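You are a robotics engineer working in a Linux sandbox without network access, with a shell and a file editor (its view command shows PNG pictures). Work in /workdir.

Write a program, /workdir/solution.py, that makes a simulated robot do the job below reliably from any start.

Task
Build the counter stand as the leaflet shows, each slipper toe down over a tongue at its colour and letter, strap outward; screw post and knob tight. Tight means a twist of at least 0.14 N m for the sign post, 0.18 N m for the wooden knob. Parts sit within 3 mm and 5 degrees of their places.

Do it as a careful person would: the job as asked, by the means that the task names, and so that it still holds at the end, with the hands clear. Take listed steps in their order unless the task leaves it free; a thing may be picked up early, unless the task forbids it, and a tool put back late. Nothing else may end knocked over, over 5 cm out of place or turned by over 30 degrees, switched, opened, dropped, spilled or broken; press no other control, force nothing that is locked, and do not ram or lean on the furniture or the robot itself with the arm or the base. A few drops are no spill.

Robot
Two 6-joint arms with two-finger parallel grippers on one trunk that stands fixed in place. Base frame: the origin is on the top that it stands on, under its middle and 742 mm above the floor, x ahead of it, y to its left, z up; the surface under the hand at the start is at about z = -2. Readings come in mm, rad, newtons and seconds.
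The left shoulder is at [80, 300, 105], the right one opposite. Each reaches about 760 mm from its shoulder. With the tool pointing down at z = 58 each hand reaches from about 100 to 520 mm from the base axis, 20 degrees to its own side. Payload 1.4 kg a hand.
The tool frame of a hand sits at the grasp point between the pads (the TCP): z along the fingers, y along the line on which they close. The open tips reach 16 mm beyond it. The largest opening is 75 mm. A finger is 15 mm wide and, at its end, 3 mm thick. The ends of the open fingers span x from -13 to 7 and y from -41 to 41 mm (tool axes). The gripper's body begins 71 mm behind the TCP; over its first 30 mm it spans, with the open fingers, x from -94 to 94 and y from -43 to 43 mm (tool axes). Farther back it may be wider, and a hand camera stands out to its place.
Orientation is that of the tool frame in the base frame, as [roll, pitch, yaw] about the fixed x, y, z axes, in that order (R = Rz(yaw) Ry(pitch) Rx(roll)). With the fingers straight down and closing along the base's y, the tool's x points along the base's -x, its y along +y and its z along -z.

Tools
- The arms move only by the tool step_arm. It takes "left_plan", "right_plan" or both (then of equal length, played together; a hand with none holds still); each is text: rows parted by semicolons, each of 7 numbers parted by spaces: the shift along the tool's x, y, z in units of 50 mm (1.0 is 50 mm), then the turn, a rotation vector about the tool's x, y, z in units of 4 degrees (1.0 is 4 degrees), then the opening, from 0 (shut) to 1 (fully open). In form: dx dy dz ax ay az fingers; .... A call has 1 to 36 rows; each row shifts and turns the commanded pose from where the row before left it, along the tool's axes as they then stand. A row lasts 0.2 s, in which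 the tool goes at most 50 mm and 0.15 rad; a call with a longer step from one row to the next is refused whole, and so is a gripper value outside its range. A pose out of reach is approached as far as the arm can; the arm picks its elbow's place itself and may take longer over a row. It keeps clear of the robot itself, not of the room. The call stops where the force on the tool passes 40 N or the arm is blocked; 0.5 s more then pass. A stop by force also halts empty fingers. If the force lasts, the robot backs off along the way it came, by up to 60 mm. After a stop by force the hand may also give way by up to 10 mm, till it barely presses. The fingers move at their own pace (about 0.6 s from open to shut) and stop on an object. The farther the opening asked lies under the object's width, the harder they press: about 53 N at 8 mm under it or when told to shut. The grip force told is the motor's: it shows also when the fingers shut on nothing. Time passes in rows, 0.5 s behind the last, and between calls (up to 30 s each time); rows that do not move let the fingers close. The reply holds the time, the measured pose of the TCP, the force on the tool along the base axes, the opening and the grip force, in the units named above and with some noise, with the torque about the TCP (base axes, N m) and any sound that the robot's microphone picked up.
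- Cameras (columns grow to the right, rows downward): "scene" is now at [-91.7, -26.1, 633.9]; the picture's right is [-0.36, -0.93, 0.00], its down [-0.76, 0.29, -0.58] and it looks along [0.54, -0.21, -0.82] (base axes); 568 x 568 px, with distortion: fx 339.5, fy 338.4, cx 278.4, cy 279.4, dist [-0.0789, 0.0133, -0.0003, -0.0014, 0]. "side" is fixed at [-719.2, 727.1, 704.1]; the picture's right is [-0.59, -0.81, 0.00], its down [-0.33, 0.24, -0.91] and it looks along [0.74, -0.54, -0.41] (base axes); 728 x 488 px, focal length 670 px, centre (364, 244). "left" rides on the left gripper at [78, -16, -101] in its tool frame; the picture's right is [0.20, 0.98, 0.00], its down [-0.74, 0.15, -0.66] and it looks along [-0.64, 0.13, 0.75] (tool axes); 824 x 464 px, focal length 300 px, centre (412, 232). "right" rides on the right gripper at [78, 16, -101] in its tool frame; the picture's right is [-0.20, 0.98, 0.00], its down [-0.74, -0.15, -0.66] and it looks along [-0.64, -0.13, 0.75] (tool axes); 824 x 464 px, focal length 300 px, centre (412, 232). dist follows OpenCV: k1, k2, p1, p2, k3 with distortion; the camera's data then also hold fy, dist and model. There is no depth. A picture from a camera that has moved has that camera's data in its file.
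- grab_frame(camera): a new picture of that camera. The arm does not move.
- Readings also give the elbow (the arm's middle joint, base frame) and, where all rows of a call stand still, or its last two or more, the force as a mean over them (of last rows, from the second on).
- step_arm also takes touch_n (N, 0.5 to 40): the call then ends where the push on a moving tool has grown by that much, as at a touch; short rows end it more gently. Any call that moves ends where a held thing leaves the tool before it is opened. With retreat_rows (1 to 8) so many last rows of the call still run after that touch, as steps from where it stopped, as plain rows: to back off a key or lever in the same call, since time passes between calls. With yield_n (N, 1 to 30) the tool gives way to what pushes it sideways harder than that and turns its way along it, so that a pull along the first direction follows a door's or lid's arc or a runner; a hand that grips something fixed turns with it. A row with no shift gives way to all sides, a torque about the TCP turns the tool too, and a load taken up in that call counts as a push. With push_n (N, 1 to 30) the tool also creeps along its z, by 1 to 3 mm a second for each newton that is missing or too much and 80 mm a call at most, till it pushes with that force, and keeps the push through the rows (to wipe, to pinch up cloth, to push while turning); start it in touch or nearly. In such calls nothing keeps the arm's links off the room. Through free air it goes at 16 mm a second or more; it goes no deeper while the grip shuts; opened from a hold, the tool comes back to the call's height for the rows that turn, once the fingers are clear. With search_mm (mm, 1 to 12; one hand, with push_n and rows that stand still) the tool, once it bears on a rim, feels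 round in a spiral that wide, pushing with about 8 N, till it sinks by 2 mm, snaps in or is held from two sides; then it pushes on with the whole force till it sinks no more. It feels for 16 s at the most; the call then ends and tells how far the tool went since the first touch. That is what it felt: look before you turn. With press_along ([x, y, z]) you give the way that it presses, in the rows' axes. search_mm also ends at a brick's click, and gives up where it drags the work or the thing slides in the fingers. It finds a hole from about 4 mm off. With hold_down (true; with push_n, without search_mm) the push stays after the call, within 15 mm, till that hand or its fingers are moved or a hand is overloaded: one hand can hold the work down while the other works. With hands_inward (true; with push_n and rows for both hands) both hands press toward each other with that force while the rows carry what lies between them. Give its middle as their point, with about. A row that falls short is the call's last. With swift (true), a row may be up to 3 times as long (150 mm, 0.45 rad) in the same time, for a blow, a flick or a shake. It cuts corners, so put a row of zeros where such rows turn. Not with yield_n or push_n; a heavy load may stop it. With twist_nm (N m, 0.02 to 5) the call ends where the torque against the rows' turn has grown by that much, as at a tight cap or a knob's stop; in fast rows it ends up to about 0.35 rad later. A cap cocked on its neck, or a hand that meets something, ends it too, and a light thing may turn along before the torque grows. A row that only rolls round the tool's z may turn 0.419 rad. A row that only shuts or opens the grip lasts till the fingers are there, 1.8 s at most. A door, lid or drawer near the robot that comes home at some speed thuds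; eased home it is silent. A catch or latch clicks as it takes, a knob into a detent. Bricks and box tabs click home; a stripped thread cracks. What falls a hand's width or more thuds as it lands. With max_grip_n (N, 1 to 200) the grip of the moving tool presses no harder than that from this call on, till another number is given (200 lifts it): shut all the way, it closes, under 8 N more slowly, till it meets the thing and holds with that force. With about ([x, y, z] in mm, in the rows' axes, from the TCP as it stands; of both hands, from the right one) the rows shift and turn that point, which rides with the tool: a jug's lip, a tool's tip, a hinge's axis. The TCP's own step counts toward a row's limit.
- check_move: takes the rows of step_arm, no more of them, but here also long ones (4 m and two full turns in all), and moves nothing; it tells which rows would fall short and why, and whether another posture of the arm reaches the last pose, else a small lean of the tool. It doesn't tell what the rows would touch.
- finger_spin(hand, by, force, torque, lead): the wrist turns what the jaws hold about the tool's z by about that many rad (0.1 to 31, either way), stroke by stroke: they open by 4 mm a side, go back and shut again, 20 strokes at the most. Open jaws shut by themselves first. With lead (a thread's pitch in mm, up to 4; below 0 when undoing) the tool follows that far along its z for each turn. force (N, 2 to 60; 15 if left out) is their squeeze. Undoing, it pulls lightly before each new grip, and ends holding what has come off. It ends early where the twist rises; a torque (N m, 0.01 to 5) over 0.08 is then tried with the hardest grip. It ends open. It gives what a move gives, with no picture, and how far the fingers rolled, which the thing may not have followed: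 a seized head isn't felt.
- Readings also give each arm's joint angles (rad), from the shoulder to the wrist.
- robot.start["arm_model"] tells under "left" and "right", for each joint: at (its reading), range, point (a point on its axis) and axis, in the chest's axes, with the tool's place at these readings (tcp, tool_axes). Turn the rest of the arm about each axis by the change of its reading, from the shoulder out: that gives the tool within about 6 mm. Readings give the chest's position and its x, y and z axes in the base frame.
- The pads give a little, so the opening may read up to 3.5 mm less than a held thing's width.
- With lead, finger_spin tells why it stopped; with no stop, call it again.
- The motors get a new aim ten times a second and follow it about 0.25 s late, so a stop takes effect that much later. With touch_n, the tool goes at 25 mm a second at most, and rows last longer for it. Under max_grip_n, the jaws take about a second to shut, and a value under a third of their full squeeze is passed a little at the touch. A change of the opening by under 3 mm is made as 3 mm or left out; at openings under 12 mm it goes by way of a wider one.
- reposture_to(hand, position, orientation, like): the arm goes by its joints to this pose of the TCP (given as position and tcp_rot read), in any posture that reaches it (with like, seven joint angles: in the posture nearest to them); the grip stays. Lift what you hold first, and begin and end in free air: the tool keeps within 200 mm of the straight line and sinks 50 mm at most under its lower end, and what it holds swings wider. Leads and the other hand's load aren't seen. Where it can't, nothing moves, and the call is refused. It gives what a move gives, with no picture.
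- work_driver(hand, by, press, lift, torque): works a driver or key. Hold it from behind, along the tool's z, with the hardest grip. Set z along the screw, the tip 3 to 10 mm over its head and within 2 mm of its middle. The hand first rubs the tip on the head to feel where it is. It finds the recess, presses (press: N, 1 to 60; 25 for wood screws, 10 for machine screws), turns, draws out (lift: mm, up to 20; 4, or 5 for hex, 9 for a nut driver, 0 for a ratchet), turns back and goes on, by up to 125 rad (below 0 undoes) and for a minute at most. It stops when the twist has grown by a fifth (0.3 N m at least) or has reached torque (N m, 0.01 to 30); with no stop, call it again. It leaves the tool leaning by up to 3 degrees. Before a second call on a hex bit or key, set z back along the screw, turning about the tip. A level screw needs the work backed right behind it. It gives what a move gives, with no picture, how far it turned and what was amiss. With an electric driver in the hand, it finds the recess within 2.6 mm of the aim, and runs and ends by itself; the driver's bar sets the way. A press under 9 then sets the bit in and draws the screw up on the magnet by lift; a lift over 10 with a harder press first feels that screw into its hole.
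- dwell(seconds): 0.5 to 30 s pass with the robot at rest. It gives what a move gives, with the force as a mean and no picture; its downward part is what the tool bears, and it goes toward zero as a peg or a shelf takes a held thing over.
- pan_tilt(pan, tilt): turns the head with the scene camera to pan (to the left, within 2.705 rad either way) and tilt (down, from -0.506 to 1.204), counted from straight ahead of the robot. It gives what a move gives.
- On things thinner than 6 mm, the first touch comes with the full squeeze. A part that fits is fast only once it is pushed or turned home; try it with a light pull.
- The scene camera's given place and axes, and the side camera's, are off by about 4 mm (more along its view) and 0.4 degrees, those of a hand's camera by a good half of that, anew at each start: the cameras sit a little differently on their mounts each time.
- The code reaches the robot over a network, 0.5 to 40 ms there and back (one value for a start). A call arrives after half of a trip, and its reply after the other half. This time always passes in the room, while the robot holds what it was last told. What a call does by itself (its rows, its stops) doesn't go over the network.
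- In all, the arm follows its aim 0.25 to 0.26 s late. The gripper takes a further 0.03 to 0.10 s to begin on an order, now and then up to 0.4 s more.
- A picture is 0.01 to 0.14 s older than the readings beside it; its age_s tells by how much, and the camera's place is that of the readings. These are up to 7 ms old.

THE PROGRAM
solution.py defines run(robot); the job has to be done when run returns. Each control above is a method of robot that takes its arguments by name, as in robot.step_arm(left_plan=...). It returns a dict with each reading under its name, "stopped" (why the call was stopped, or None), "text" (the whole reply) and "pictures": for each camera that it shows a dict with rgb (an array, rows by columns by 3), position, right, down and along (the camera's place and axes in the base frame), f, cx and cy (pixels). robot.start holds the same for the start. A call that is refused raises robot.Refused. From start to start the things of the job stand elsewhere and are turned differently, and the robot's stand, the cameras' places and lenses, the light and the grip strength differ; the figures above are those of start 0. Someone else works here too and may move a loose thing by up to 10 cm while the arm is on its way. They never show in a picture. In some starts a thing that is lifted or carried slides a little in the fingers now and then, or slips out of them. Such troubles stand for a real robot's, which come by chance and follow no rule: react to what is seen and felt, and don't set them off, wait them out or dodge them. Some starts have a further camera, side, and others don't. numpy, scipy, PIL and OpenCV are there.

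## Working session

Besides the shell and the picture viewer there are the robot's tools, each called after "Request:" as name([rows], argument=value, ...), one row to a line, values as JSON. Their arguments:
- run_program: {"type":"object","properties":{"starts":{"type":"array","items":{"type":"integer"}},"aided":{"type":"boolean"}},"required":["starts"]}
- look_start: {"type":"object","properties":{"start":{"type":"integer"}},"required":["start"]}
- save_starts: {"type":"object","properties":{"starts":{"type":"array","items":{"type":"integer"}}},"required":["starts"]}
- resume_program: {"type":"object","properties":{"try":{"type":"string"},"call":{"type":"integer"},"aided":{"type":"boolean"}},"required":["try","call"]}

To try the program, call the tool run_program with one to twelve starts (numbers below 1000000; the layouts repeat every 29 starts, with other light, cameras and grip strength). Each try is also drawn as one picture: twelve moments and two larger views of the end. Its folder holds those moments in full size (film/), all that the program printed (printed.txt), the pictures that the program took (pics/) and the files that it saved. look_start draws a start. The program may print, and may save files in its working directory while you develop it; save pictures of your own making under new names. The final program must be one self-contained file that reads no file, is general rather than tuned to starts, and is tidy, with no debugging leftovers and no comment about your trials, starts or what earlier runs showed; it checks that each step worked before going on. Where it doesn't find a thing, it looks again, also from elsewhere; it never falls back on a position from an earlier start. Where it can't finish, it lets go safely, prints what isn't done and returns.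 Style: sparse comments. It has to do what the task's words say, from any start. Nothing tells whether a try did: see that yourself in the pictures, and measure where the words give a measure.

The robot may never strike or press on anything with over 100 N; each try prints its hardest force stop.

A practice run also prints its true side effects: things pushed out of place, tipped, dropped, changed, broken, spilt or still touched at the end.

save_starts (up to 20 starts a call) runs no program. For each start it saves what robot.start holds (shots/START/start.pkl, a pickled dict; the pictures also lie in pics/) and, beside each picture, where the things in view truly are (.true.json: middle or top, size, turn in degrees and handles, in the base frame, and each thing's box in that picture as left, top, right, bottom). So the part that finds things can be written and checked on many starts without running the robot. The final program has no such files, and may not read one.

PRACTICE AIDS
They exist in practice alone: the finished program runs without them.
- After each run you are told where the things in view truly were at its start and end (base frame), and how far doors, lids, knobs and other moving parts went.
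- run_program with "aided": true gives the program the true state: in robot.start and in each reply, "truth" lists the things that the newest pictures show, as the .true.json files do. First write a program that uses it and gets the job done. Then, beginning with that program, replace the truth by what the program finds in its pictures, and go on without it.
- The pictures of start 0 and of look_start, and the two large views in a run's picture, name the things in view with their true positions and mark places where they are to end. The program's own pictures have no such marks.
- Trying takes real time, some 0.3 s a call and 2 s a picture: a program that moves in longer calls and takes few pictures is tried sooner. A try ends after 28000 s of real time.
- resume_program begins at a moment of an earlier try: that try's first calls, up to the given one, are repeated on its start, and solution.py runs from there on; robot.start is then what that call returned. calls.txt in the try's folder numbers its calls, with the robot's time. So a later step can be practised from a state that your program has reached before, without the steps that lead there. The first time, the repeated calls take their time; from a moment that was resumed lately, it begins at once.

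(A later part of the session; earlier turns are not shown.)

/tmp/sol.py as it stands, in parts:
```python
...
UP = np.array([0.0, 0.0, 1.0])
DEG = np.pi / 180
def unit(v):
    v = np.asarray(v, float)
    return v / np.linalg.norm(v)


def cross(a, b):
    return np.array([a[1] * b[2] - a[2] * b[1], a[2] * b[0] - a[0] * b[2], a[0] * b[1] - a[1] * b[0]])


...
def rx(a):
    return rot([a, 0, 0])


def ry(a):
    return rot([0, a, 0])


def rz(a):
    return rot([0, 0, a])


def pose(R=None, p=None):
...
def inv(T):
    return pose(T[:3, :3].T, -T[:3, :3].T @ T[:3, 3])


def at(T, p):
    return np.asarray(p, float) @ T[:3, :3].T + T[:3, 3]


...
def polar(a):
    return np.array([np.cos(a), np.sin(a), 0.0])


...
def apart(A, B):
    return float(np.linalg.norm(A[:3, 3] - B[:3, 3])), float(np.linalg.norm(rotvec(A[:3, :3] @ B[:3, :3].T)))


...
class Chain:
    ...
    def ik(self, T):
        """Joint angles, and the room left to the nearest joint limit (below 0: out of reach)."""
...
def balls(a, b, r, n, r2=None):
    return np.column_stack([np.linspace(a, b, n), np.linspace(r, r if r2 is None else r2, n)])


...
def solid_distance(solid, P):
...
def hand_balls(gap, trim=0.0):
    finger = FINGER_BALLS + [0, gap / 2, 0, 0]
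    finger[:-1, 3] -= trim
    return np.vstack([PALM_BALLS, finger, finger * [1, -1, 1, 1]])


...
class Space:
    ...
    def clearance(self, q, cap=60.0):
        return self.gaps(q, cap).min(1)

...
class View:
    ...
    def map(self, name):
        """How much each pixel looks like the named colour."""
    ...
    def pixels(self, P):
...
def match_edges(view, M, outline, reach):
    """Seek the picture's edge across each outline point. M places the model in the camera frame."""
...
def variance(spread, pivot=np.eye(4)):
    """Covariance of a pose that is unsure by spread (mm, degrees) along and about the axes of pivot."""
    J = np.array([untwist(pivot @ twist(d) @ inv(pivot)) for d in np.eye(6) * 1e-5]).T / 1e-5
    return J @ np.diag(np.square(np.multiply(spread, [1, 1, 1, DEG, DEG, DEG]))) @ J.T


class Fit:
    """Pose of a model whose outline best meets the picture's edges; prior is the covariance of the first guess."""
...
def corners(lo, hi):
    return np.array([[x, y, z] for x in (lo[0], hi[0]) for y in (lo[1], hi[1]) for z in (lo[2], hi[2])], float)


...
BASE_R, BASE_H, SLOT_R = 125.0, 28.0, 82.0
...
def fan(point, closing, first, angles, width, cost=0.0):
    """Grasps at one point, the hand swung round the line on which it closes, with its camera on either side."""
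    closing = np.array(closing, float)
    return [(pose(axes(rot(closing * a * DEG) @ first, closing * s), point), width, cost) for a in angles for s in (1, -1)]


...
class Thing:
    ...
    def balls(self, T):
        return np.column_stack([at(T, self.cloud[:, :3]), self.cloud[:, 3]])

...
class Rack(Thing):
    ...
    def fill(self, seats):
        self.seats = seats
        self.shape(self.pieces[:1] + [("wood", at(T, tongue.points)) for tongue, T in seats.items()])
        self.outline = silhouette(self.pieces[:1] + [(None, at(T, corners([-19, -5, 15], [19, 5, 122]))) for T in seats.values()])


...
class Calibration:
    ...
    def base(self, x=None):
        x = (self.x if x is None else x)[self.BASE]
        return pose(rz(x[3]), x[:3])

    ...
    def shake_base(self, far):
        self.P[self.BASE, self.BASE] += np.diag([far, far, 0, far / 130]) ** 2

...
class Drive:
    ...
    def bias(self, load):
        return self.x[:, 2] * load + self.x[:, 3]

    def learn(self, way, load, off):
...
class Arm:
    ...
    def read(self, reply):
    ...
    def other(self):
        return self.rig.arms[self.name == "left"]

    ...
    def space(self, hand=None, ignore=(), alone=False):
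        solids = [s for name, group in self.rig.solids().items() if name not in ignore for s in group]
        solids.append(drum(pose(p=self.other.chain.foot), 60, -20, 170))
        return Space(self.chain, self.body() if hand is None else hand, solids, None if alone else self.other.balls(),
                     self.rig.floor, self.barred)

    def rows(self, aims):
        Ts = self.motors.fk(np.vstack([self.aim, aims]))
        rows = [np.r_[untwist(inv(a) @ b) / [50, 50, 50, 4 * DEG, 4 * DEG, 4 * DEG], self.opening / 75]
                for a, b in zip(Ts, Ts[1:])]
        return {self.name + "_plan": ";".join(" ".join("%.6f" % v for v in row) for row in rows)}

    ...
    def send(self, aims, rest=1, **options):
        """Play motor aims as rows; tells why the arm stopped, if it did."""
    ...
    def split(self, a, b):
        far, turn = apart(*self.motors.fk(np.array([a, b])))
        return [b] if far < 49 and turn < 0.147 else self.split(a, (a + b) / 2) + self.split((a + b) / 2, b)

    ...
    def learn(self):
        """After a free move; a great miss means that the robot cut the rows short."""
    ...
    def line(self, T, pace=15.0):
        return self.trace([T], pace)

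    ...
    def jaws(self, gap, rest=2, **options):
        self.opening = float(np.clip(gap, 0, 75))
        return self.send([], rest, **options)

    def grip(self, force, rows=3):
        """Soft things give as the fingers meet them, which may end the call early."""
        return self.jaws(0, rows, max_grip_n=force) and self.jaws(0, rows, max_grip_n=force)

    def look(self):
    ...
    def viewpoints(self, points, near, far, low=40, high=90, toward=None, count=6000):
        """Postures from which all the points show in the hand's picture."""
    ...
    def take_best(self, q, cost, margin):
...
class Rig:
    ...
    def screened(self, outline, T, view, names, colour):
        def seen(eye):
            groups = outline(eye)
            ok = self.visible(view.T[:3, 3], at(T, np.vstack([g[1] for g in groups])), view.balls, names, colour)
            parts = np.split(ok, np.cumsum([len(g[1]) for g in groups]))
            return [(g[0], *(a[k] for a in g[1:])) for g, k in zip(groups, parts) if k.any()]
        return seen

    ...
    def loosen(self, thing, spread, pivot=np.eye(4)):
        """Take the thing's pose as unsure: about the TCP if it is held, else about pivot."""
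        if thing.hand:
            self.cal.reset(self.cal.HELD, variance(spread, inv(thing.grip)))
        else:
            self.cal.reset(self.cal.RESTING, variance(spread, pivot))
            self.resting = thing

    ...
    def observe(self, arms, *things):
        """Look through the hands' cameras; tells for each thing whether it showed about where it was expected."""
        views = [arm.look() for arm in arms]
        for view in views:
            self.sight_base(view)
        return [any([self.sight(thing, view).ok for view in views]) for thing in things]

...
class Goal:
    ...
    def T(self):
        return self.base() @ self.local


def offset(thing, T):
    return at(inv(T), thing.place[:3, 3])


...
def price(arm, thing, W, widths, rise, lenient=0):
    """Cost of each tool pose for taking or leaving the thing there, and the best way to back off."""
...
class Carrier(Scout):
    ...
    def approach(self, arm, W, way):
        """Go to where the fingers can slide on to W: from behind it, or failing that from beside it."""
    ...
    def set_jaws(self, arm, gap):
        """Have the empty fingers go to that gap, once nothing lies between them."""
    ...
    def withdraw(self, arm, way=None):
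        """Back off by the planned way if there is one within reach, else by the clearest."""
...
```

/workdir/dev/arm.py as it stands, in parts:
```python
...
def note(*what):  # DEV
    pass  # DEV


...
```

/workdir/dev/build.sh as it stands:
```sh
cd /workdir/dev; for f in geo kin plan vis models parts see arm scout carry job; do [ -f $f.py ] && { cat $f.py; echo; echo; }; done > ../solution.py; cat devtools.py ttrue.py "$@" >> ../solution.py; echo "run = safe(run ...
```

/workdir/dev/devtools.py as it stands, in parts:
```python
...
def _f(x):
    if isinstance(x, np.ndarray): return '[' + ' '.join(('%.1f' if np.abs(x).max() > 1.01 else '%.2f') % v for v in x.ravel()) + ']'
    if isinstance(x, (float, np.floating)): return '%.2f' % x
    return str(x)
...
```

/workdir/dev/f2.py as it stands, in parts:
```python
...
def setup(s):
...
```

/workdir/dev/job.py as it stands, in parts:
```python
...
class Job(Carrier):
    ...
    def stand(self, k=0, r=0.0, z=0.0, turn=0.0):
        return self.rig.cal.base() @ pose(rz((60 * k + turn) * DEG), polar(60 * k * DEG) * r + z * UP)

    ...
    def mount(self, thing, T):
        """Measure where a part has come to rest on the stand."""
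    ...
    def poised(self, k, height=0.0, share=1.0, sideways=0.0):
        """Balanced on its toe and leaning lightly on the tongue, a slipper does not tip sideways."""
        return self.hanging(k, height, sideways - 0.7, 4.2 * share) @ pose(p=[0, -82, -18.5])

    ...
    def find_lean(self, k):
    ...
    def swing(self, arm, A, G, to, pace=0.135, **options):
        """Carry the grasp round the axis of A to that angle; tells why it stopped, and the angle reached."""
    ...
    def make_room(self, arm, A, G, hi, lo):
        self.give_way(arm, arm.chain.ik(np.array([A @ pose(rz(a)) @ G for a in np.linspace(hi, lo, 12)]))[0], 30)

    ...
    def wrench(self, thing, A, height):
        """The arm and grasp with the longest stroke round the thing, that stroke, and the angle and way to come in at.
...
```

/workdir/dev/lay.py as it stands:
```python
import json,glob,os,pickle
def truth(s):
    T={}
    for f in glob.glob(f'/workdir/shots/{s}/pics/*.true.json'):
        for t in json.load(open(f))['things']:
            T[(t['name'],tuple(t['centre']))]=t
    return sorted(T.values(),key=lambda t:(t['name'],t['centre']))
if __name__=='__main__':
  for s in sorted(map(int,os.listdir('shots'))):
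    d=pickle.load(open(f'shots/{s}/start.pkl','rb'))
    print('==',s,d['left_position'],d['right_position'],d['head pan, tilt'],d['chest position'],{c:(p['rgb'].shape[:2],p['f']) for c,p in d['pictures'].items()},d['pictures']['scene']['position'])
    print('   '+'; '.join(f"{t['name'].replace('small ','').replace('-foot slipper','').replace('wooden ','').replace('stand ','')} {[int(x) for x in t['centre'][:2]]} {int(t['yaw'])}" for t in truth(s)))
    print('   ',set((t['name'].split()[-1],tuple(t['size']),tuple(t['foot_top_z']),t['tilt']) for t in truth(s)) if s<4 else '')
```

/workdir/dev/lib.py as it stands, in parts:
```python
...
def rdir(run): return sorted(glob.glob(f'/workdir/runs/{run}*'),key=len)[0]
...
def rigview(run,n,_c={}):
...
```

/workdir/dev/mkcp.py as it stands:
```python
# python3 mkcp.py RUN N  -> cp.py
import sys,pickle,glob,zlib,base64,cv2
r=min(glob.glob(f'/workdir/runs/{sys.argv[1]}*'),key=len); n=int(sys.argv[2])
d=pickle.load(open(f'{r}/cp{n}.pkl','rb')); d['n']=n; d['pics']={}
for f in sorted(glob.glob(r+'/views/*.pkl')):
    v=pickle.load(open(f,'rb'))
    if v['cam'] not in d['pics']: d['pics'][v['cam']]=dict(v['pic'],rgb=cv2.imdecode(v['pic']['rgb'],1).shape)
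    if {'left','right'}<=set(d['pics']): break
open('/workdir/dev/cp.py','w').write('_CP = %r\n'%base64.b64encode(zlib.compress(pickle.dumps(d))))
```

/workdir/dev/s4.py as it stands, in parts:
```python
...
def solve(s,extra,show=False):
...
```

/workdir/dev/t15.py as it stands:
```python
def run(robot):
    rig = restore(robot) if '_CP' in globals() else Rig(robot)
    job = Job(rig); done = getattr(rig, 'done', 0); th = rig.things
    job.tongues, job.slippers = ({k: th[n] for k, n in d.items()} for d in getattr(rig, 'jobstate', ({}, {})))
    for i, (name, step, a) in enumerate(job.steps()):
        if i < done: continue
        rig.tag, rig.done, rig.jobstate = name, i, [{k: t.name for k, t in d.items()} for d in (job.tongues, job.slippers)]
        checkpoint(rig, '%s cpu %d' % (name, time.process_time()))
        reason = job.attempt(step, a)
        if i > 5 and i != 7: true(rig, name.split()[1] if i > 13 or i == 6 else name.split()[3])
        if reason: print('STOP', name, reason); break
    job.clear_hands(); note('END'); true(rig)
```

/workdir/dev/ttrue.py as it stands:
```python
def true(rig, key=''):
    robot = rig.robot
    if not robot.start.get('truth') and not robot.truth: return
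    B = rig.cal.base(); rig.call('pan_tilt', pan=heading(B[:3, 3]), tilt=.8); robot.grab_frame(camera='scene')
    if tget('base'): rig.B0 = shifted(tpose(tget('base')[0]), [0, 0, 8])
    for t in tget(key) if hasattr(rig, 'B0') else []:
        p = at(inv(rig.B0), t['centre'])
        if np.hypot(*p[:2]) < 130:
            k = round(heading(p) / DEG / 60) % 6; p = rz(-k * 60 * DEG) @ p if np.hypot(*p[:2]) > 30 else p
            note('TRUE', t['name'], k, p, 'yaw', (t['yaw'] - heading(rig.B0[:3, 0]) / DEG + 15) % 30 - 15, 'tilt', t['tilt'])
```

```bash
cd /workdir/dev; cat > t22.py <<'EOF'

_send3 = Arm.send; SPY = []
def _send4(self, aims, rest=1, **o):
    r = _send3(self, aims, rest, **o)
    if SPY and np.hypot(*(self.T - self.rig.cal.base())[:2, 3]) < 40:
        self.rig.tag = 'SPY %s n%d open %d %s gap %.1f F %s' % (SPY[0], len(aims), self.opening, o, self.gap, _f(self.force)) + (' z %.1f' % offset(self.held, self.rig.cal.base())[2] if self.held else '')
        self.other.look(); self.rig.tag = ''
    return r
Arm.send = _send4
def _screw(self, thing, home, height, torque):
    rig, gap = self.rig, thing.widths[0] + 18
    start = at(inv(self.stand()), thing.T[:3, 3])[2]
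    arm, G, hi, lo, entry, way = self.wrench(thing, self.stand(z=home + 1), height)
    note("SCREW", arm.name, G[:3, 2], G[2, 0], hi / DEG, lo / DEG, entry / DEG, start)
    A = self.stand(z=start)
    self.make_room(arm, A, G, hi, lo)
    self.set_jaws(arm, gap)
    arm.turned = entry
    self.approach(arm, A @ pose(rz(entry)) @ G, way)
    rig.loosen(thing, *thing.play)
    rig.observe([arm], thing)
    w = arm.other; P, r = arm.balls(arm.chain.ik(np.array([A @ pose(rz(a)) @ G for a in np.linspace(hi, lo, 10)]))[0])
    q, C = (a[:600] for a in w.viewpoints(at(self.stand(), corners([-70, -70, 60], [70, 70, 165])), 220, 560, 0, 60, count=40000))
    sp = w.space(); sp.other = P, r + 25
    ok = np.concatenate([sp.clearance(s, 27) > 26 for s in np.array_split(q, 10)])
    note('SPYVIEW', ok.sum(), w.take_best(q[ok], np.linalg.norm(C[ok, :3, 3] - A[:3, 3], axis=1) + .5 * C[ok, 2, 3], 24))
    arm.line(self.stand(z=start) @ pose(rz(entry)) @ G, 10)
    count = [0]
    def stroke(length, pace, limit):
        count[0] += 1; mode = count[0] % 4
        SPY[:] = ['back']; self.swing(arm, A, G, hi)
        arm.learn()
        if mode:
            SPY[:] = ['slowclose']; arm.grip(7.5 if mode < 3 else 3, 6)
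        if mode != 2:
            SPY[:] = ['firm' if mode else 'fastclose']; arm.grip(200, 2)
        SPY[:] = ['swing%d' % mode]
        stop, reached = self.swing(arm, A, G, max(hi - length, lo), pace if mode < 3 else min(pace, .08), twist_nm=limit)
        note("stroke", turns, limit, stop and stop[:17], (hi - reached) / DEG, arm.gap, arm.torque, arm.force)
        if mode == 3:
            SPY[:] = ['relax']; arm.send([arm.aim + (arm.reading - arm.drive.bias(arm.load) - arm.aim) * s for s in (.3, .7, 1)])
            SPY[:] = ['loosen']; arm.grip(1.5, 2)
        SPY[:] = ['open%d' % mode]; arm.jaws(gap)
        return "torque" in (stop or ""), hi - reached
    turns, tight = 0.0, False
    while not tight and turns < (6 if home == 0 else 8):
        A = self.stand(z=max(home, start - 1.25 * turns))
        stopped, angle = stroke(np.pi, 0.135, torque + 0.03)
        turns += max(angle, 1) / (2 * np.pi)
        if stopped:
            for limit in (torque + 0.14, torque + 0.14, torque + 0.05):
                count[0] = 2
                stopped, angle = stroke(30 * DEG, 0.03, limit)
            tight = stopped and angle < 12 * DEG
    SPY[:] = ['x']
    self.swing(arm, A, G, entry)
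    self.withdraw(arm, way)
    rig.cal.shake_base(2)
    self.mount(thing, self.stand(z=home))
    for k in range(6): self.find_lean(k)
Job.screw = _screw; SPY[:] = ['x']
Job.straighten_all = lambda self: None
EOF
python3 mkcp.py 046_start172 600; sh build.sh cp.py t15.py t22.py; grep -E "REST" ../runs/046_start172/log.txt | head -8
```

```text
 604.2 REST 5 mid -8.3 9.4 toe 1.1 0.4 up -0.5 lean -6.6 6.4 yaw -0.3  true 
 630.9 REST 5 mid 0.5 9.7 toe 0.2 2.6 up -0.6 lean -0.0 5.0 yaw 1.2  true 
 686.6 REST 4 mid 0.4 9.7 toe 0.1 1.9 up -0.8 lean 0.2 5.5 yaw 0.2  true 
 783.4 REST 0 mid -1.2 10.1 toe -0.5 -0.4 up -0.8 lean -0.2 7.5 yaw -0.9  true 
 875.1 REST 1 mid -0.1 9.7 toe 0.8 1.2 up -1.0 lean -0.7 6.0 yaw 0.5  true 
 974.7 REST 2 mid -7.1 6.5 toe 0.8 0.1 up -0.6 lean -6.0 4.4 yaw 2.0  true 
1002.4 REST 2 mid 3.3 7.4 toe 2.7 4.6 up -0.9 lean 0.5 2.0 yaw -0.4  true 
1085.7 REST 3 mid -1.5 8.3 toe 3.2 1.8 up -0.2 lean -3.2 4.6 yaw -0.3  true 
```

Request:
resume_program(try="046_start172", call=600, aided=true)

```text
start 172: the program ran to its end; ended at 2059 s after 684 calls; force stops 0; side effects: none; picture: runs/047_start172/film.png
truly, at the start (base frame, mm): stand base middle [287.0, 230.0, 16.0], turned 4.0 degrees; small orange right-foot slipper middle [333.0, -131.0, 20.0], turned -1.0 degrees; small orange left-foot slipper middle [412.0, 599.0, 20.0], turned -179.0 degrees; small purple right-foot slipper middle [123.0, 579.0, 20.0], turned 63.0 degrees; small purple left-foot slipper middle [484.0, -36.0, 20.0], turned -41.0 degrees; small teal right-foot slipper middle [163.0, -101.0, 20.0], turned -76.0 degrees; small teal left-foot slipper middle [314.0, 580.0, 20.0], turned -177.0 degrees; wooden tongue middle [163.0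, 431.0, 62.0], turned -87.0 degrees; wooden tongue middle [197.0, 432.0, 62.0], turned -87.0 degrees; wooden tongue middle [237.0, 435.0, 62.0], turned -87.0 degrees; wooden tongue middle [283.0, 437.0, 62.0], turned -87.0 degrees; wooden tongue middle [323.0, 439.0, 62.0], turned -87.0 degrees; wooden tongue middle [357.0, 441.0, 62.0], turned -87.0 degrees; stand sign middle [562.0, 280.0, 21.0], turned 152.0 degrees; sign post middle [479.0, 183.0, 136.0], turned -87.0 degrees; wooden knob middle [92.0, 31.0, 10.0], turned -179.0 degrees
truly, at the end (base frame, mm): stand base middle [288.0, 230.0, 16.0], turned 4.0 degrees; small orange right-foot slipper middle [238.0, 149.0, 101.0], turned 156.0 degrees; small orange left-foot slipper middle [350.0, 159.0, 101.0], turned -149.0 degrees; small purple right-foot slipper middle [382.0, 236.0, 102.0], turned -85.0 degrees; small purple left-foot slipper middle [325.0, 317.0, 102.0], turned -27.0 degrees; small teal right-foot slipper middle [246.0, 315.0, 100.0], turned 37.0 degrees; small teal left-foot slipper middle [193.0, 234.0, 101.0], turned 94.0 degrees; wooden tongue middle [203.0, 226.0, 64.0], turned -86.0 degrees; wooden tongue middle [243.0, 302.0, 64.0], turned -146.0 degrees; wooden tongue middle [372.0, 236.0, 63.0], turned -86.0 degrees; wooden tongue middle [325.0, 306.0, 63.0], turned 154.0 degrees; wooden tongue middle [249.0, 154.0, 64.0], turned 154.0 degrees; wooden tongue middle [338.0, 161.0, 64.0], turned -146.0 degrees; stand sign middle [287.0, 230.0, 239.0], turned -175.0 degrees; sign post middle [288.0, 230.0, 150.0], turned -10.0 degrees; wooden knob middle [288.0, 230.0, 278.0], turned -19.0 degrees
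```

```bash
cd /workdir/dev; cat lib.py; grep -E "SPYVIEW|SCREW|stroke|lean\?|TROUBLE" ../runs/047_start172/log.txt | cut -c1-140
```

```text
import os,sys,pickle,glob,time
for _f in 'geo kin plan vis models parts see arm scout carry job'.split():
    _p=f'/workdir/dev/{_f}.py'
    if os.path.exists(_p): exec(compile(open(_p).read(),_p,'exec'))
from PIL import Image
np.set_printoptions(precision=2,suppress=True,linewidth=170)
def save(a,name='a'):
    Image.fromarray(np.clip(a,0,255).astype(np.uint8)).save(f'/workdir/v/{name}.jpg',quality=92)
def tile(ims,cols):
    h=max(i.shape[0] for i in ims);w=max(i.shape[1] for i in ims)
    M=np.zeros(((len(ims)+cols-1)//cols*h,cols*w,3),np.uint8)
    for k,i in enumerate(ims):
        if i.ndim==2: i=np.dstack([i]*3)
        M[k//cols*h:k//cols*h+i.shape[0],k%cols*w:k%cols*w+i.shape[1]]=np.clip(i,0,255)
    return M
def tget(tr,n): return [t for t in tr if n in t['name']]
def tpose(t): return pose(rz(t['yaw']*DEG),t['centre'])
def draw(v,fit=None,k=0,C=None,outline=None,T=None,S=1,img=None,col=(0,255,0)):
    im=cv2.resize(np.clip(v.rgb*np.where(v.hidden,.8,1)[...,None],0,255).astype(np.uint8),None,fx=S,fy=S,interpolation=cv2.INTER_CUBIC) if img is None else img
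    C=v.T if C is None else C
    if T is None and fit is not None: T=fit.T
    def dots(uv,c):
        for u in np.clip((uv+.5)*S-.5,-99,9999): cv2.circle(im,tuple(u.round().astype(int)),1 if S>1 else 0,c,-1)
    if outline:
        M=inv(C)@T
        for g in outline(inv(M)[:3,3]): dots(v.pixels(at(M,g[1])),col)
    if fit is not None: dots(fit.hits,(255,0,0))
    return im
def rdir(run): return sorted(glob.glob(f'/workdir/runs/{run}*'),key=len)[0]
def load(run,n=None):
    f=run if n is None else rdir(run)+f'/views/{n:04d}.pkl'
    d=pickle.load(open(f,'rb')); d['pic']['rgb']=cv2.imdecode(d['pic']['rgb'],1)
    v=View(d['pic'],d['cast']); v.T=d['T']; v.d=d; v.n=int(f[-8:-4])
    if d['cam']!='scene':
        a=d['arms'][d['cam']]
        for h in hand_hulls(1 if d['cam']=='right' else -1,a['gap']): v.hide(at(inv(a['mount']),h))
    return v
def tagged(run,tag):
    return [f for f in sorted(glob.glob(rdir(run)+'/views/*.pkl')) if tag in pickle.load(open(f,'rb'))['tag']]
def sends(run):
    f=open(rdir(run)+'/sends.pkl','rb'); S=[]
    while True:
        try: S.append(pickle.load(f))
        except EOFError: return S
def plot(series,w=400,h=260,title=''):
    im=np.full((h,w,3),255,np.uint8); X=np.concatenate([s[0] for s in series]);Y=np.concatenate([s[1] for s in series])
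    x0,x1,y0,y1=X.min(),X.max()+1e-9,Y.min(),Y.max()+1e-9
    f=lambda x,y:(int(30+(x-x0)/(x1-x0)*(w-40)),int(h-18-(y-y0)/(y1-y0)*(h-36)))
    if y0<0<y1: cv2.line(im,f(x0,0),f(x1,0),(180,180,180))
    for k,s in enumerate(series):
        for x,y in zip(*s[:2]): cv2.circle(im,f(x,y),2,[(255,0,0),(0,0,255),(0,160,0),(200,120,0),(160,0,160),(0,160,160)][k%6],-1)
    for t,p in ((title,(w//3,12)),('%.3g'%y1,(0,20)),('%.3g'%y0,(0,h-20)),('%.3g'%x0,(25,h-3)),('%.3g'%x1,(w-45,h-3))): cv2.putText(im,t,p,0,.38,(0,0,0))
    return im

_TH={}
def mk(k,s):
    if k not in _TH: _TH[k]=Rack([]) if k=='rack' else Tongue(k) if 'tongue' in k else Slipper(k,k.split()[0]) if ' ' in k else globals()[k.capitalize()]()
    t=_TH[k]
    if s.get('foot'): t.shape(t.model(t.colour,s['foot']))
    return t
def placed(v,k):
    s=v.d['things'][k]; return v.d['arms'][s['hand']]['T']@s['grip'] if s['hand'] else s['T']
def show(run,ns,names=(),cols=2,name='a',scale=1):
    ims=[]
    for n in ns:
        v=load(run,n); im=draw(v,outline=base_outline([]),T=v.d['base'])
        for k in names: im=draw(v,outline=mk(k,v.d['things'][k]).outline,T=placed(v,k),img=im)
        cv2.putText(im,'%d %s'%(n,v.d['cam']),(5,18),0,.6,(255,255,0),2); ims.append(cv2.resize(im,None,fx=scale,fy=scale,interpolation=cv2.INTER_AREA))
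    save(tile(ims,cols),name)
def zoom(run,ns,names,centre,half=70,S=4,cols=2,name='a',raw=False):
    ims=[]
    for n in ns:
        v=load(run,n); im=draw(v,S=S) if raw else draw(v,outline=base_outline([]),T=v.d['base'],S=S)
        for k in names: im=draw(v,outline=mk(k,v.d['things'][k]).outline,T=placed(v,k),img=im,S=S)
        c=np.clip(v.project(centre(v)).round().astype(int),half,[v.w-half,v.h-half])
        im=im[(c[1]-half)*S:(c[1]+half)*S,(c[0]-half)*S:(c[0]+half)*S].copy()
        cv2.putText(im,'%d %s'%(n,v.d['cam']),(5,18),0,.6,(255,255,0),2); ims.append(im)
    save(tile(ims,cols),name)
def cpload(run,n): return pickle.load(open(rdir(run)+f'/cp{n}.pkl','rb'))
def rigat(run,n):
    d=cpload(run,n); st=pickle.load(open('/workdir/shots/0/start.pkl','rb'))
    class R: start=st; Refused=KeyError
    rig=Rig(R); vars(rig.cal).update(d['cal']); vars(rig).update(d['rig'])
    for a,s in zip(rig.arms,d['arms']): vars(a.drive).update(s.pop('drive')); vars(a).update(s); a.set_limits(); a.chain.stance=a.stance()
    for k,s in d['things'].items():
        kind,hand=s.pop('kind'),s.pop('hand'); t=rig.things[k]; seats=s.pop('seats'); s.pop('misses',0); vars(t).update(s)
        if kind=='Slipper': t.wear(t.foot)
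        if kind=='Rack': t.fill({rig.things[n]:T for n,T in seats.items()})
        if hand: t.hand=rig.arms[hand=='right']; t.hand.held=t
    job=Job(rig); job.tongues,job.slippers=({k:rig.things[n] for k,n in d.items()} for d in getattr(rig,'jobstate',({},{})))
    return rig,job

def rigview(run,n,_c={}):
    if run not in _c: _c[run]=rigat(run,max(int(os.path.basename(f)[2:-4]) for f in glob.glob(rdir(run)+'/cp*.pkl')))
    rig,job=_c[run]; v=load(run,n); d=v.d
    class A: pass
    arms={}
    for a in rig.arms:
        x=arms[a.name]=A(); s=d['arms'][a.name]; x.name=a.name; x.T=s['T']; x.b=arm_balls(a.chain,s['q'],hand_balls(s['gap']))
    for k,s in d['things'].items():
        t=rig.things[k]; t.T,t.grip,t.hand,t.lost=s['T'],s['grip'],arms.get(s['hand']),False
    if d['cam']!='scene': v.arm=arms[d['cam']]; v.balls=arms['left' if d['cam']=='right' else 'right'].b
    return rig,job,v
1169.2 SCREW left [-0.71 0.00 -0.71] -0.71 -144.00 -258.00 -215.25 5.50
1177.8 SPYVIEW 286 True
1194.2 stroke 0.00 0.17 None 114.12 23.50 [-0.12 -0.17 0.02] [-3.3 -0.4 -0.1]
1209.6 stroke 0.32 0.17 None 113.90 23.80 [-0.19 -0.16 0.04] [-3.6 -0.6 1.0]
1228.2 stroke 0.63 0.17 None 113.98 23.80 [-0.33 -0.32 0.02] [-4.5 0.4 0.5]
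1244.6 stroke 0.95 0.17 None 114.54 22.80 [-0.69 -0.49 0.05] [-4.9 0.3 0.8]
1261.3 stroke 1.27 0.17 None 114.03 23.10 [-0.37 -0.18 0.08] [-2.2 -1.1 0.2]
1276.9 stroke 1.58 0.17 None 113.68 23.80 [-0.08 -0.12 0.06] [-2.7 -0.7 0.4]
1296.8 stroke 1.90 0.17 None 114.11 22.80 [0.14 -0.05 0.04] [-2.0 -2.3 0.9]
1312.0 stroke 2.22 0.17 None 114.26 23.10 [0.13 -0.21 0.06] [-3.6 -2.4 0.4]
1328.2 stroke 2.54 0.17 None 113.73 23.10 [0.24 -0.07 0.06] [-2.3 -1.7 -1.2]
1343.0 stroke 2.85 0.17 None 113.88 23.80 [0.08 -0.07 0.09] [-4.3 -3.2 -0.1]
1361.0 stroke 3.17 0.17 None 113.53 23.10 [-0.07 -0.04 0.05] [-1.8 -2.1 1.9]
1375.2 stroke 3.48 0.17 stopped in row 15 89.01 23.10 [0.01 -0.14 -0.15] [1.2 0.7 1.7]
1390.1 stroke 3.73 0.28 stopped in row 15 15.25 23.50 [-0.04 -0.05 -0.17] [-0.4 2.9 0.0]
1400.5 stroke 3.73 0.28 stopped in row 4  0.53 23.80 [0.03 0.08 -0.16] [-1.0 2.3 -1.2]
1410.2 stroke 3.73 0.19 stopped in row 4  0.18 23.50 [0.21 0.00 -0.11] [0.80 0.00 0.10]
1426.5 lean? 0 123.35 0.83 mid 0.3 9.2 toe 0.4 -1.5 up -0.5 lean 0.0 7.6 yaw -0.4  true -0.4 9.0 t98 | -0.1 2.2 t3
1430.2 lean? 1 116.21 0.86 mid -0.2 9.5 toe -0.7 -0.5 up 0.2 lean 0.6 7.1 yaw -0.8  true 0.4 9.1 t98 | 0.1 2.5 t3
1432.8 lean? 2 92.62 0.79 mid 7.8 9.8 toe 1.2 0.3 up 0.2 lean 4.5 6.8 yaw 0.5  true 7.4 9.8 t97 | 0.2 2.3 t3
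1444.2 lean? 3 124.05 0.91 mid -3.4 10.2 toe 1.7 -0.8 up 1.0 lean -3.2 7.9 yaw -1.8  true -2.6 9.7 t98 | 0.1 3.2 t3
1446.8 lean? 4 100.05 0.83 mid 1.6 9.5 toe -1.3 1.9 up -1.7 lean 1.7 5.4 yaw 1.4  true 2.3 10.4 t98 | 0.8 3.0 t3
1449.4 lean? 5 126.39 0.81 mid 2.8 9.1 toe 1.2 -0.8 up -1.7 lean 1.3 7.0 yaw -0.5  true 1.2 9.6 t97 | -0.2 2.3 t3
1597.8 SCREW left [-0.97 0.00 -0.26] -0.97 -150.00 -246.00 -174.00 247.50
1607.5 SPYVIEW 207 True
1623.5 stroke 0.00 0.21 None 96.69 29.60 [0.20 -0.28 0.08] [-1.9 -4.7 -0.2]
1636.9 stroke 0.27 0.21 None 96.02 29.60 [0.14 0.02 0.09] [0.5 -3.6 -0.1]
1654.3 stroke 0.54 0.21 None 96.26 29.20 [0.03 -0.22 0.04] [-1.1 -2.9 -0.4]
1669.9 stroke 0.80 0.21 None 96.40 29.60 [0.16 -0.28 0.10] [-2.5 -5.0 0.0]
1685.5 stroke 1.07 0.21 None 96.54 29.20 [0.15 -0.17 0.03] [-1.4 -3.3 -0.4]
1700.5 stroke 1.34 0.21 None 96.11 29.60 [0.05 -0.08 0.04] [-0.6 -3.7 0.0]
1718.9 stroke 1.61 0.21 None 96.63 29.60 [0.15 -0.15 0.05] [-1.5 -3.7 -0.9]
1735.0 stroke 1.87 0.21 None 96.31 29.20 [0.14 -0.20 0.05] [-1.5 -3.7 -0.8]
1751.8 stroke 2.14 0.21 None 96.16 29.20 [0.12 -0.24 0.09] [-1.8 -4.0 -0.1]
1766.6 stroke 2.41 0.21 None 96.24 29.90 [0.12 0.00 0.10] [-1.4 -3.1 0.0]
1785.4 stroke 2.68 0.21 None 96.19 29.20 [0.08 -0.20 0.08] [-1.0 -4.8 -0.2]
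1800.7 stroke 2.94 0.21 None 96.09 28.90 [0.20 -0.18 0.08] [-1.5 -4.2 -0.4]
1817.1 stroke 3.21 0.21 None 95.94 29.20 [0.18 -0.21 0.06] [-1.3 -3.2 0.1]
1832.2 stroke 3.48 0.21 None 95.93 29.60 [0.10 -0.01 0.07] [-0.4 -3.8 0.2]
1850.8 stroke 3.74 0.21 None 96.11 29.20 [0.18 -0.28 0.03] [-1.8 -4.7 0.4]
1866.6 stroke 4.01 0.21 None 96.16 29.20 [0.22 -0.15 0.10] [-1.0 -3.5 0.1]
1882.6 stroke 4.28 0.21 None 96.66 29.60 [0.16 -0.20 0.06] [-1.4 -4.7 0.1]
1897.6 stroke 4.55 0.21 None 96.09 29.90 [0.06 -0.02 0.06] [1.7 -4.4 0.0]
1916.9 stroke 4.81 0.21 None 96.63 29.20 [0.06 -0.20 0.05] [-1.2 -4.5 -0.7]
1931.9 stroke 5.08 0.21 None 96.19 29.60 [0.15 -0.16 0.05] [-0.6 -4.6 -0.1]
1948.0 stroke 5.35 0.21 None 96.36 29.20 [0.10 -0.20 0.02] [-0.5 -4.1 -0.6]
1963.0 stroke 5.62 0.21 None 96.17 29.90 [0.06 -0.02 0.07] [1.2 -3.8 0.5]
1973.8 stroke 5.88 0.21 stopped in row 4  7.52 29.20 [0.02 0.10 -0.16] [0.9 2.7 0.2]
1985.1 stroke 6.04 0.32 stopped in row 5  1.85 29.20 [0.20 0.14 0.01] [0.80 0.40 0.00]
1995.0 stroke 6.04 0.32 stopped in row 3  0.48 29.20 [0.05 0.00 0.11] [-0.1 -1.5 0.1]
2004.7 stroke 6.04 0.23 stopped in row 3  0.03 29.20 [-0.10 0.02 -0.12] [0.10 0.90 -0.20]
2022.2 lean? 0 130.54 0.78 mid -1.1 9.5 toe -0.9 -1.7 up -2.0 lean 0.1 8.0 yaw -0.8  true 0.6 8.9 t98 | -0.1 2.2 t3
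2025.6 lean? 1 152.57 0.93 mid 4.7 8.4 toe -1.4 -2.8 up -0.7 lean 4.5 7.9 yaw -0.7  true 4.9 9.1 t98 | 0.1 2.5 t3
2029.4 lean? 2 128.52 0.83 mid 12.7 9.1 toe -3.3 -1.7 up -0.7 lean 12.4 7.3 yaw -3.8  true 12.7 8.7 t97 | 3.0 2.9 t5
2036.2 lean? 3 95.56 0.76 mid -11.7 9.2 toe 3.9 -1.3 up -0.2 lean -11.1 7.4 yaw -0.2  true -10.6 9.2 t98 | -1.9 3.1 t4
2039.3 lean? 4 100.25 0.95 mid 9.4 9.2 toe -1.7 -1.4 up -0.3 lean 8.8 7.2 yaw -3.6  true 9.4 9.4 t98 | 1.7 3.4 t4
2044.2 lean? 5 130.88 0.81 mid 13.0 6.8 toe -3.4 -4.0 up -1.2 lean 12.7 7.3 yaw -4.1  true 11.7 8.2 t97 | 2.9 3.2 t5
```

```bash
cd /workdir/dev; cat > spy.py <<'EOF'
from lib import *
import re
run=sys.argv[1]; L=open(rdir(run)+'/log.txt').read()
ns=[(int(m[1]),m[2],m[3]) for m in re.finditer(r'pic (\d+) (\w+) SPY (.*)',L)]
prev=None; rows=[]
for n,cam,tag in ns:
    rig,job,v=rigview(run,n); B=v.d['base']
    hid=v.hidden.astype(np.uint8); C=at(inv(v.T),v.balls[0])
    for uv,c,r in zip(v.pixels(C),C,v.balls[1]):
        if c[2]>40 and np.abs(uv).max()<3000: cv2.circle(hid,uv.astype(int).tolist(),int(v.f[0]*(r+8)/c[2]),1,-1)
    v.hidden=hid>0
    if prev is not None and apart(prev.T,v.T)[0]<6:
        both=v.hidden|prev.own; v.own=v.hidden.copy(); out=[]
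        for k in range(6):
            s=job.slippers[k]; pr=variance([3,1,3,4,3,6],pose(p=[0,70,12])); v.hidden=prev.hidden=both; v.T=prev.T
            ol=rig.screened(s.outline,G.get(k,s.T),v,[s.name],s.colour)
            f0=Fit(ol,prev,G.get(k,s.T),pr,6); G[k]=f0.T; M=inv(v.T)@f0.T
            (P0,h0,n0,_),(P1,h1,n1,_)=(match_edges(w,M,ol,4) for w in (prev,v))
            D={tuple(p.round(2)):h for p,h in zip(P0,h0)}; m=[i for i,p in enumerate(P1) if tuple(p.round(2)) in D and p[1]<-20]
            if len(m)<15: out.append(np.nan); continue
            d=np.array([(h1[i]-D[tuple(P1[i].round(2))])@n1[i] for i in m]); A=n1[m]*((82-P1[m,1])/150)[:,None]; x=np.zeros(2)
            for sc in (3,1,.5,.25):
                w=1/(1+((d-A@x)/sc)**2); x=np.linalg.solve(A.T@(A*w[:,None])+np.eye(2)*.5,A.T@(w*d))
            out.append(np.linalg.norm(x)*np.linalg.norm(M[:3,3])/300)
        rows.append((n,tag,out))
    else: G={}; v.own=v.hidden.copy()
    prev=v
pickle.dump(rows,open('/tmp/spy.pkl','wb'))
import collections; S=collections.defaultdict(list)
for n,tag,out in rows:
    mx=np.nanmax(out+[0]); S[tag.split()[0]].append(np.nanmean(out))
    if mx>.45: print(n,tag[:75].ljust(75),' '.join('%4.1f'%o for o in out))
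for k,a in S.items(): print(k,len(a),' '.join('%.2f'%x for x in a))
EOF
python3 spy.py 047_start172 2>&1 | tail -90
```

```text
910 x n0 open 30 {} gap 30.6 F [-0.1 -2.7 3.6]                                   0.1  1.2  0.1  0.2  0.1  0.1
1045 swing0 n17 open 0 {'twist_nm': 0.21} gap 29.2 F [-1.5 -3.7 -0.8]             0.0  0.2  0.5  0.2  0.2  0.3
1055 swing1 n17 open 0 {'twist_nm': 0.21} gap 29.2 F [-1.8 -4.0 -0.1]             0.0  0.2  1.1  0.2  0.2  0.3
1061 slowclose n0 open 0 {'max_grip_n': 7.5} gap 29.9 F [-1.4 2.1 -0.7]           0.1  0.1  0.5  0.1  0.1  0.1
1063 swing2 n17 open 0 {'twist_nm': 0.21} gap 29.9 F [-1.4 -3.1 0.0]              0.0  0.2  1.1  0.1  0.2  0.2
1073 swing3 n25 open 0 {'twist_nm': 0.21} gap 29.2 F [-1.0 -4.8 -0.2]             0.0  0.3  1.8  0.2  0.3  0.4
1083 fastclose n0 open 0 {'max_grip_n': 200} gap 28.9 F [-1.1 2.9 -0.1]           0.0  0.0  0.7  0.0  0.0  0.1
1085 swing0 n17 open 0 {'twist_nm': 0.21} gap 28.9 F [-1.5 -4.2 -0.4]             0.0  0.2  1.6  0.1  0.2  0.4
1091 slowclose n0 open 0 {'max_grip_n': 7.5} gap 29.6 F [-1.1 -0.7 0.7]           0.0  0.0  0.6  0.1  0.1  0.2
1095 swing1 n17 open 0 {'twist_nm': 0.21} gap 29.2 F [-1.3 -3.2 0.1]              0.0  0.3  0.6  0.2  0.2  0.4
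1103 swing2 n17 open 0 {'twist_nm': 0.21} gap 29.6 F [-0.4 -3.8 0.2]              0.0  0.3  0.2  0.1  0.2  0.5
1113 swing3 n25 open 0 {'twist_nm': 0.21} gap 29.2 F [-1.8 -4.7 0.4]              0.1  0.3  0.2  0.3  0.3  0.5
1125 swing0 n17 open 0 {'twist_nm': 0.21} gap 29.2 F [-1.0 -3.5 0.1]              0.0  0.2  0.1  0.2  0.2  0.5
1135 swing1 n17 open 0 {'twist_nm': 0.21} gap 29.6 F [-1.4 -4.7 0.1]              0.0  0.3  0.1  0.3  0.2  0.8
1153 swing3 n25 open 0 {'twist_nm': 0.21} gap 29.2 F [-1.2 -4.5 -0.7]             0.1  0.4  0.1  0.9  0.4  0.5
1183 swing2 n17 open 0 {'twist_nm': 0.21} gap 29.9 F [1.2 -3.8 0.5]               0.0  0.3  0.1  0.1  0.2  0.6
x 41 0.04 0.05 0.02 0.04 0.04 0.08 0.06 0.06 0.04 0.04 0.13 0.15 0.05 0.07 0.13 0.09 0.07 0.03 0.06 0.06 0.04 0.03 0.09 0.06 0.09 0.10 0.06 0.06 0.07 0.08 0.07 0.29 0.05 0.02 0.12 0.08 0.05 0.02 0.03 0.07 0.05
back 41 0.06 0.10 0.10 0.10 0.12 0.11 0.10 0.11 0.13 0.11 0.14 0.12 0.06 0.03 0.04 0.04 0.03 0.04 0.04 0.04 0.04 0.04 0.06 0.05 0.04 0.04 0.08 0.06 0.05 0.07 0.06 0.04 0.06 0.04 0.08 0.07 0.05 0.06 0.04 0.04 0.03
slowclose 33 0.05 0.06 0.03 0.09 0.09 0.05 0.09 0.01 0.05 0.04 0.01 0.05 0.04 0.05 0.05 0.06 0.05 0.06 0.10 0.15 0.13 0.16 0.07 0.09 0.08 0.07 0.09 0.10 0.11 0.08 0.10 0.13 0.13
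firm 24 0.04 0.02 0.03 0.04 0.05 0.02 0.05 0.03 0.07 0.05 0.03 0.04 0.02 0.04 0.07 0.07 0.05 0.06 0.08 0.06 0.05 0.05 0.07 0.09
swing1 9 0.12 0.12 0.10 0.11 0.16 0.33 0.30 0.27 0.21
open1 9 0.07 0.08 0.08 0.03 0.03 0.04 0.03 0.02 0.04
swing2 9 0.11 0.13 0.10 0.09 0.15 0.31 0.21 0.23 0.23
open2 9 0.07 0.09 0.07 0.04 0.05 0.03 0.03 0.03 0.04
swing3 15 0.12 0.13 0.10 0.04 0.03 0.05 0.17 0.23 0.52 0.28 0.41 0.09 0.13 0.09 0.16
relax 15 0.03 0.03 0.06 0.05 0.04 0.08 0.04 0.05 0.11 0.08 0.08 0.08 0.09 0.10 0.08
loosen 15 0.04 0.04 0.03 0.05 0.05 0.04 0.02 0.04 0.06 0.08 0.07 0.06 0.08 0.06 0.07
open3 15 0.08 0.04 0.05 0.05 0.07 0.06 0.03 0.04 0.05 0.03 0.04 0.05 0.03 0.04 0.06
fastclose 8 0.03 0.03 0.08 0.05 0.04 0.16 0.06 0.08
swing0 8 0.09 0.10 0.04 0.16 0.25 0.44 0.22 0.20
open0 8 0.11 0.06 0.09 0.07 0.02 0.03 0.04 0.05
```

```bash
cd /workdir/dev; cat > f9.py <<'EOF'
from f2 import *
def fam(kind,b,g):
    out=[]
    if kind=='w':
        c=rz(g*DEG)@ry(b*DEG)@[1,0,0]; first=unit(cross(c,UP))
        for y in (-58,-40) if g==0 else (-55,): out+=fan([0.4,y,9],c,first,range(0,360,10),54)
    else:
        R=pose(rx(g*DEG)@ry(b*DEG))
        for a in range(-100,101,10):
            p=[0,-54,9.2]-16*polar((90+a)*DEG)
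            out+=[(pose(p=p)@R@G,w,c) for G,w,c in fan([0,0,0],UP,[0,1,0],[a],18.4)]
    return np.array([G for G,_,_ in out]),np.array([w for _,w,_ in out],float)
def cat(l): return tuple(map(np.concatenate,zip(*l)))
F={'w0':fam('w',0,0),'t0':fam('t',0,0),'w15':cat([fam('w',b,g) for b,g in ((15,0),(-15,0),(0,15),(0,-15),(11,11),(11,-11),(-11,11),(-11,-11))]),
   'g40':cat([fam('w',b,g) for b in (0,12,-12) for g in (-45,-30,30,45)]),
   'b30':cat([fam('w',b,g) for b in (28,-28) for g in (-40,-20,0,20,40)]),'t8':cat([fam('t',b,g) for b,g in ((8,0),(-8,0),(0,8),(0,-8),(6,6),(6,-6),(-6,6),(-6,-6))])}
for s in map(int,sys.argv[1:]):
    rig,job,nt,val=setup(s); th=rig.things; rack=th['rack']
    for k in range(6):
        o=list(rack.seats)[0]; rack.fill({t:T for t,T in rack.seats.items() if t is not o}); o.T=job.stand(k,SLOT_R,-22,90); job.slippers[k].T=job.poised(k,-2,1.6)
    th['post'].T=job.stand(); th['sign'].T=job.stand(z=190); th['knob'].T=job.stand(z=240); out=[]
    for k in range(6):
        o=job.slippers[k]; r=''
        for lean in (9,-9):
            T=job.poised(k,-2,1.6,lean); got='-'
            for c,(name,(G,w)) in zip('WTwgbt',F.items()):
                hands=np.array([at(g,hand_balls(x+16)[:,:3]) for g,x in zip(G,w)]); ok=np.min([(solid_distance(b,hands)-hand_balls(0,7)[:,3]).min(1) for b in o.bulk],0)>4
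                for arm in rig.arms:
                    i=np.flatnonzero(ok)
                    for S in (T,job.poised(k,4),job.poised(k,-2)):
                        if len(i): i=i[np.isfinite(price(arm,o,S@G[i],w[i],0)[0])]
                    if len(i): got=c
                if got!='-': r+=got
                if got not in '-T': break
                got='-'
            r+='/'
        out.append(r[:-1].ljust(6))
    print(s,rig.cal.base()[:2,3].round(),*out,flush=True)
EOF
export OMP_NUM_THREADS=1 OPENBLAS_NUM_THREADS=1; (timeout 550 python3 f9.py 0 1 2 3 4 5 6 7 8 9 10 11 41 13 14 > /tmp/ga.txt 2>&1 &  timeout 550 python3 f9.py 15 16 17 18 19 20 21 22 23 24 25 26 27 28 > /tmp/gb.txt 2>&1; wait); cat /tmp/ga.txt /tmp/gb.txt
```

```text
0 [ 394. -194.] w/b    t/b    b/b    W/W    W/W    W/W   
1 [402. 194.] /      Tb/Tb  W/W    W/W    W/W    Tw/Tg 
2 [ 406. -135.] w/w    t/b    t/b    W/W    W/W    W/W   
3 [ 366. -195.] W/W    W/W    W/W    w/w    Tb/t   t/b   
4 [ 360. -126.] W/w    t/b    t/b    W/W    W/W    W/W   
5 [519. 129.] /      Tb/Tt  W/W    W/W    W/W    Tw/Tg 
6 [376. 105.] W/W    t/b    t/b    W/w    W/W    W/W   
7 [ 538. -187.] b/b    /      /      W/W    W/W    W/W   
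8 [355. 122.] W/W    t/b    t/b    W/W    W/W    W/W   
9 [400. 150.] /      Tb/Tt  W/W    W/W    W/W    Tw/W  
10 [ 551. -207.] /      Tt/t   W/W    W/W    W/W    Tt/Tb 
11 [ 362. -169.] w/w    t/b    b/b    W/W    W/W    W/W   
41 [422. 163.] W/W    t/b    t/b    w/w    W/W    W/W   
13 [370. 180.] W/W    b/b    t/b    w/b    W/W    W/W   
14 [ 369. -143.] t/t    Tb/Tb  W/W    W/W    W/W    Tb/Tw 
15 [522. 144.] W/W    W/W    g/g    /      Tt/Tb  W/W   
16 [ 390. -157.] w/w    t/b    t/b    W/W    W/W    W/W   
17 [360. 161.] W/W    t/b    t/b    w/w    W/W    W/W   
18 [375. 205.] W/W    b/b    t/b    w/b    W/W    W/W   
19 [408. 137.] W/W    t/b    t/b    W/w    W/W    W/W   
20 [ 279. -208.] /      Tw/Tw  W/W    w/W    w/t    Tb/Tb 
21 [418. 173.] /      Tb/Tt  W/W    W/W    W/W    Tw/W  
22 [303. 133.] W/W    t/b    t/Tb   W/w    Tw/W   W/W   
23 [368. 265.] b/b    W/W    W/W    W/W    b/t    /t    
24 [393. 236.] W/W    /      t/b    w/b    W/W    W/W   
25 [374. 160.] W/W    t/b    t/b    w/w    W/W    W/W   
26 [ 344. -181.] W/w    t/Tb   t/b    W/W    W/W    Tw/W  
27 [287. 230.] /      Tb/Tt  w/W    w/b    W/W    W/W   
28 [366. 133.] w/w    W/W    W/W    W/W    b/b    t/t   
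```

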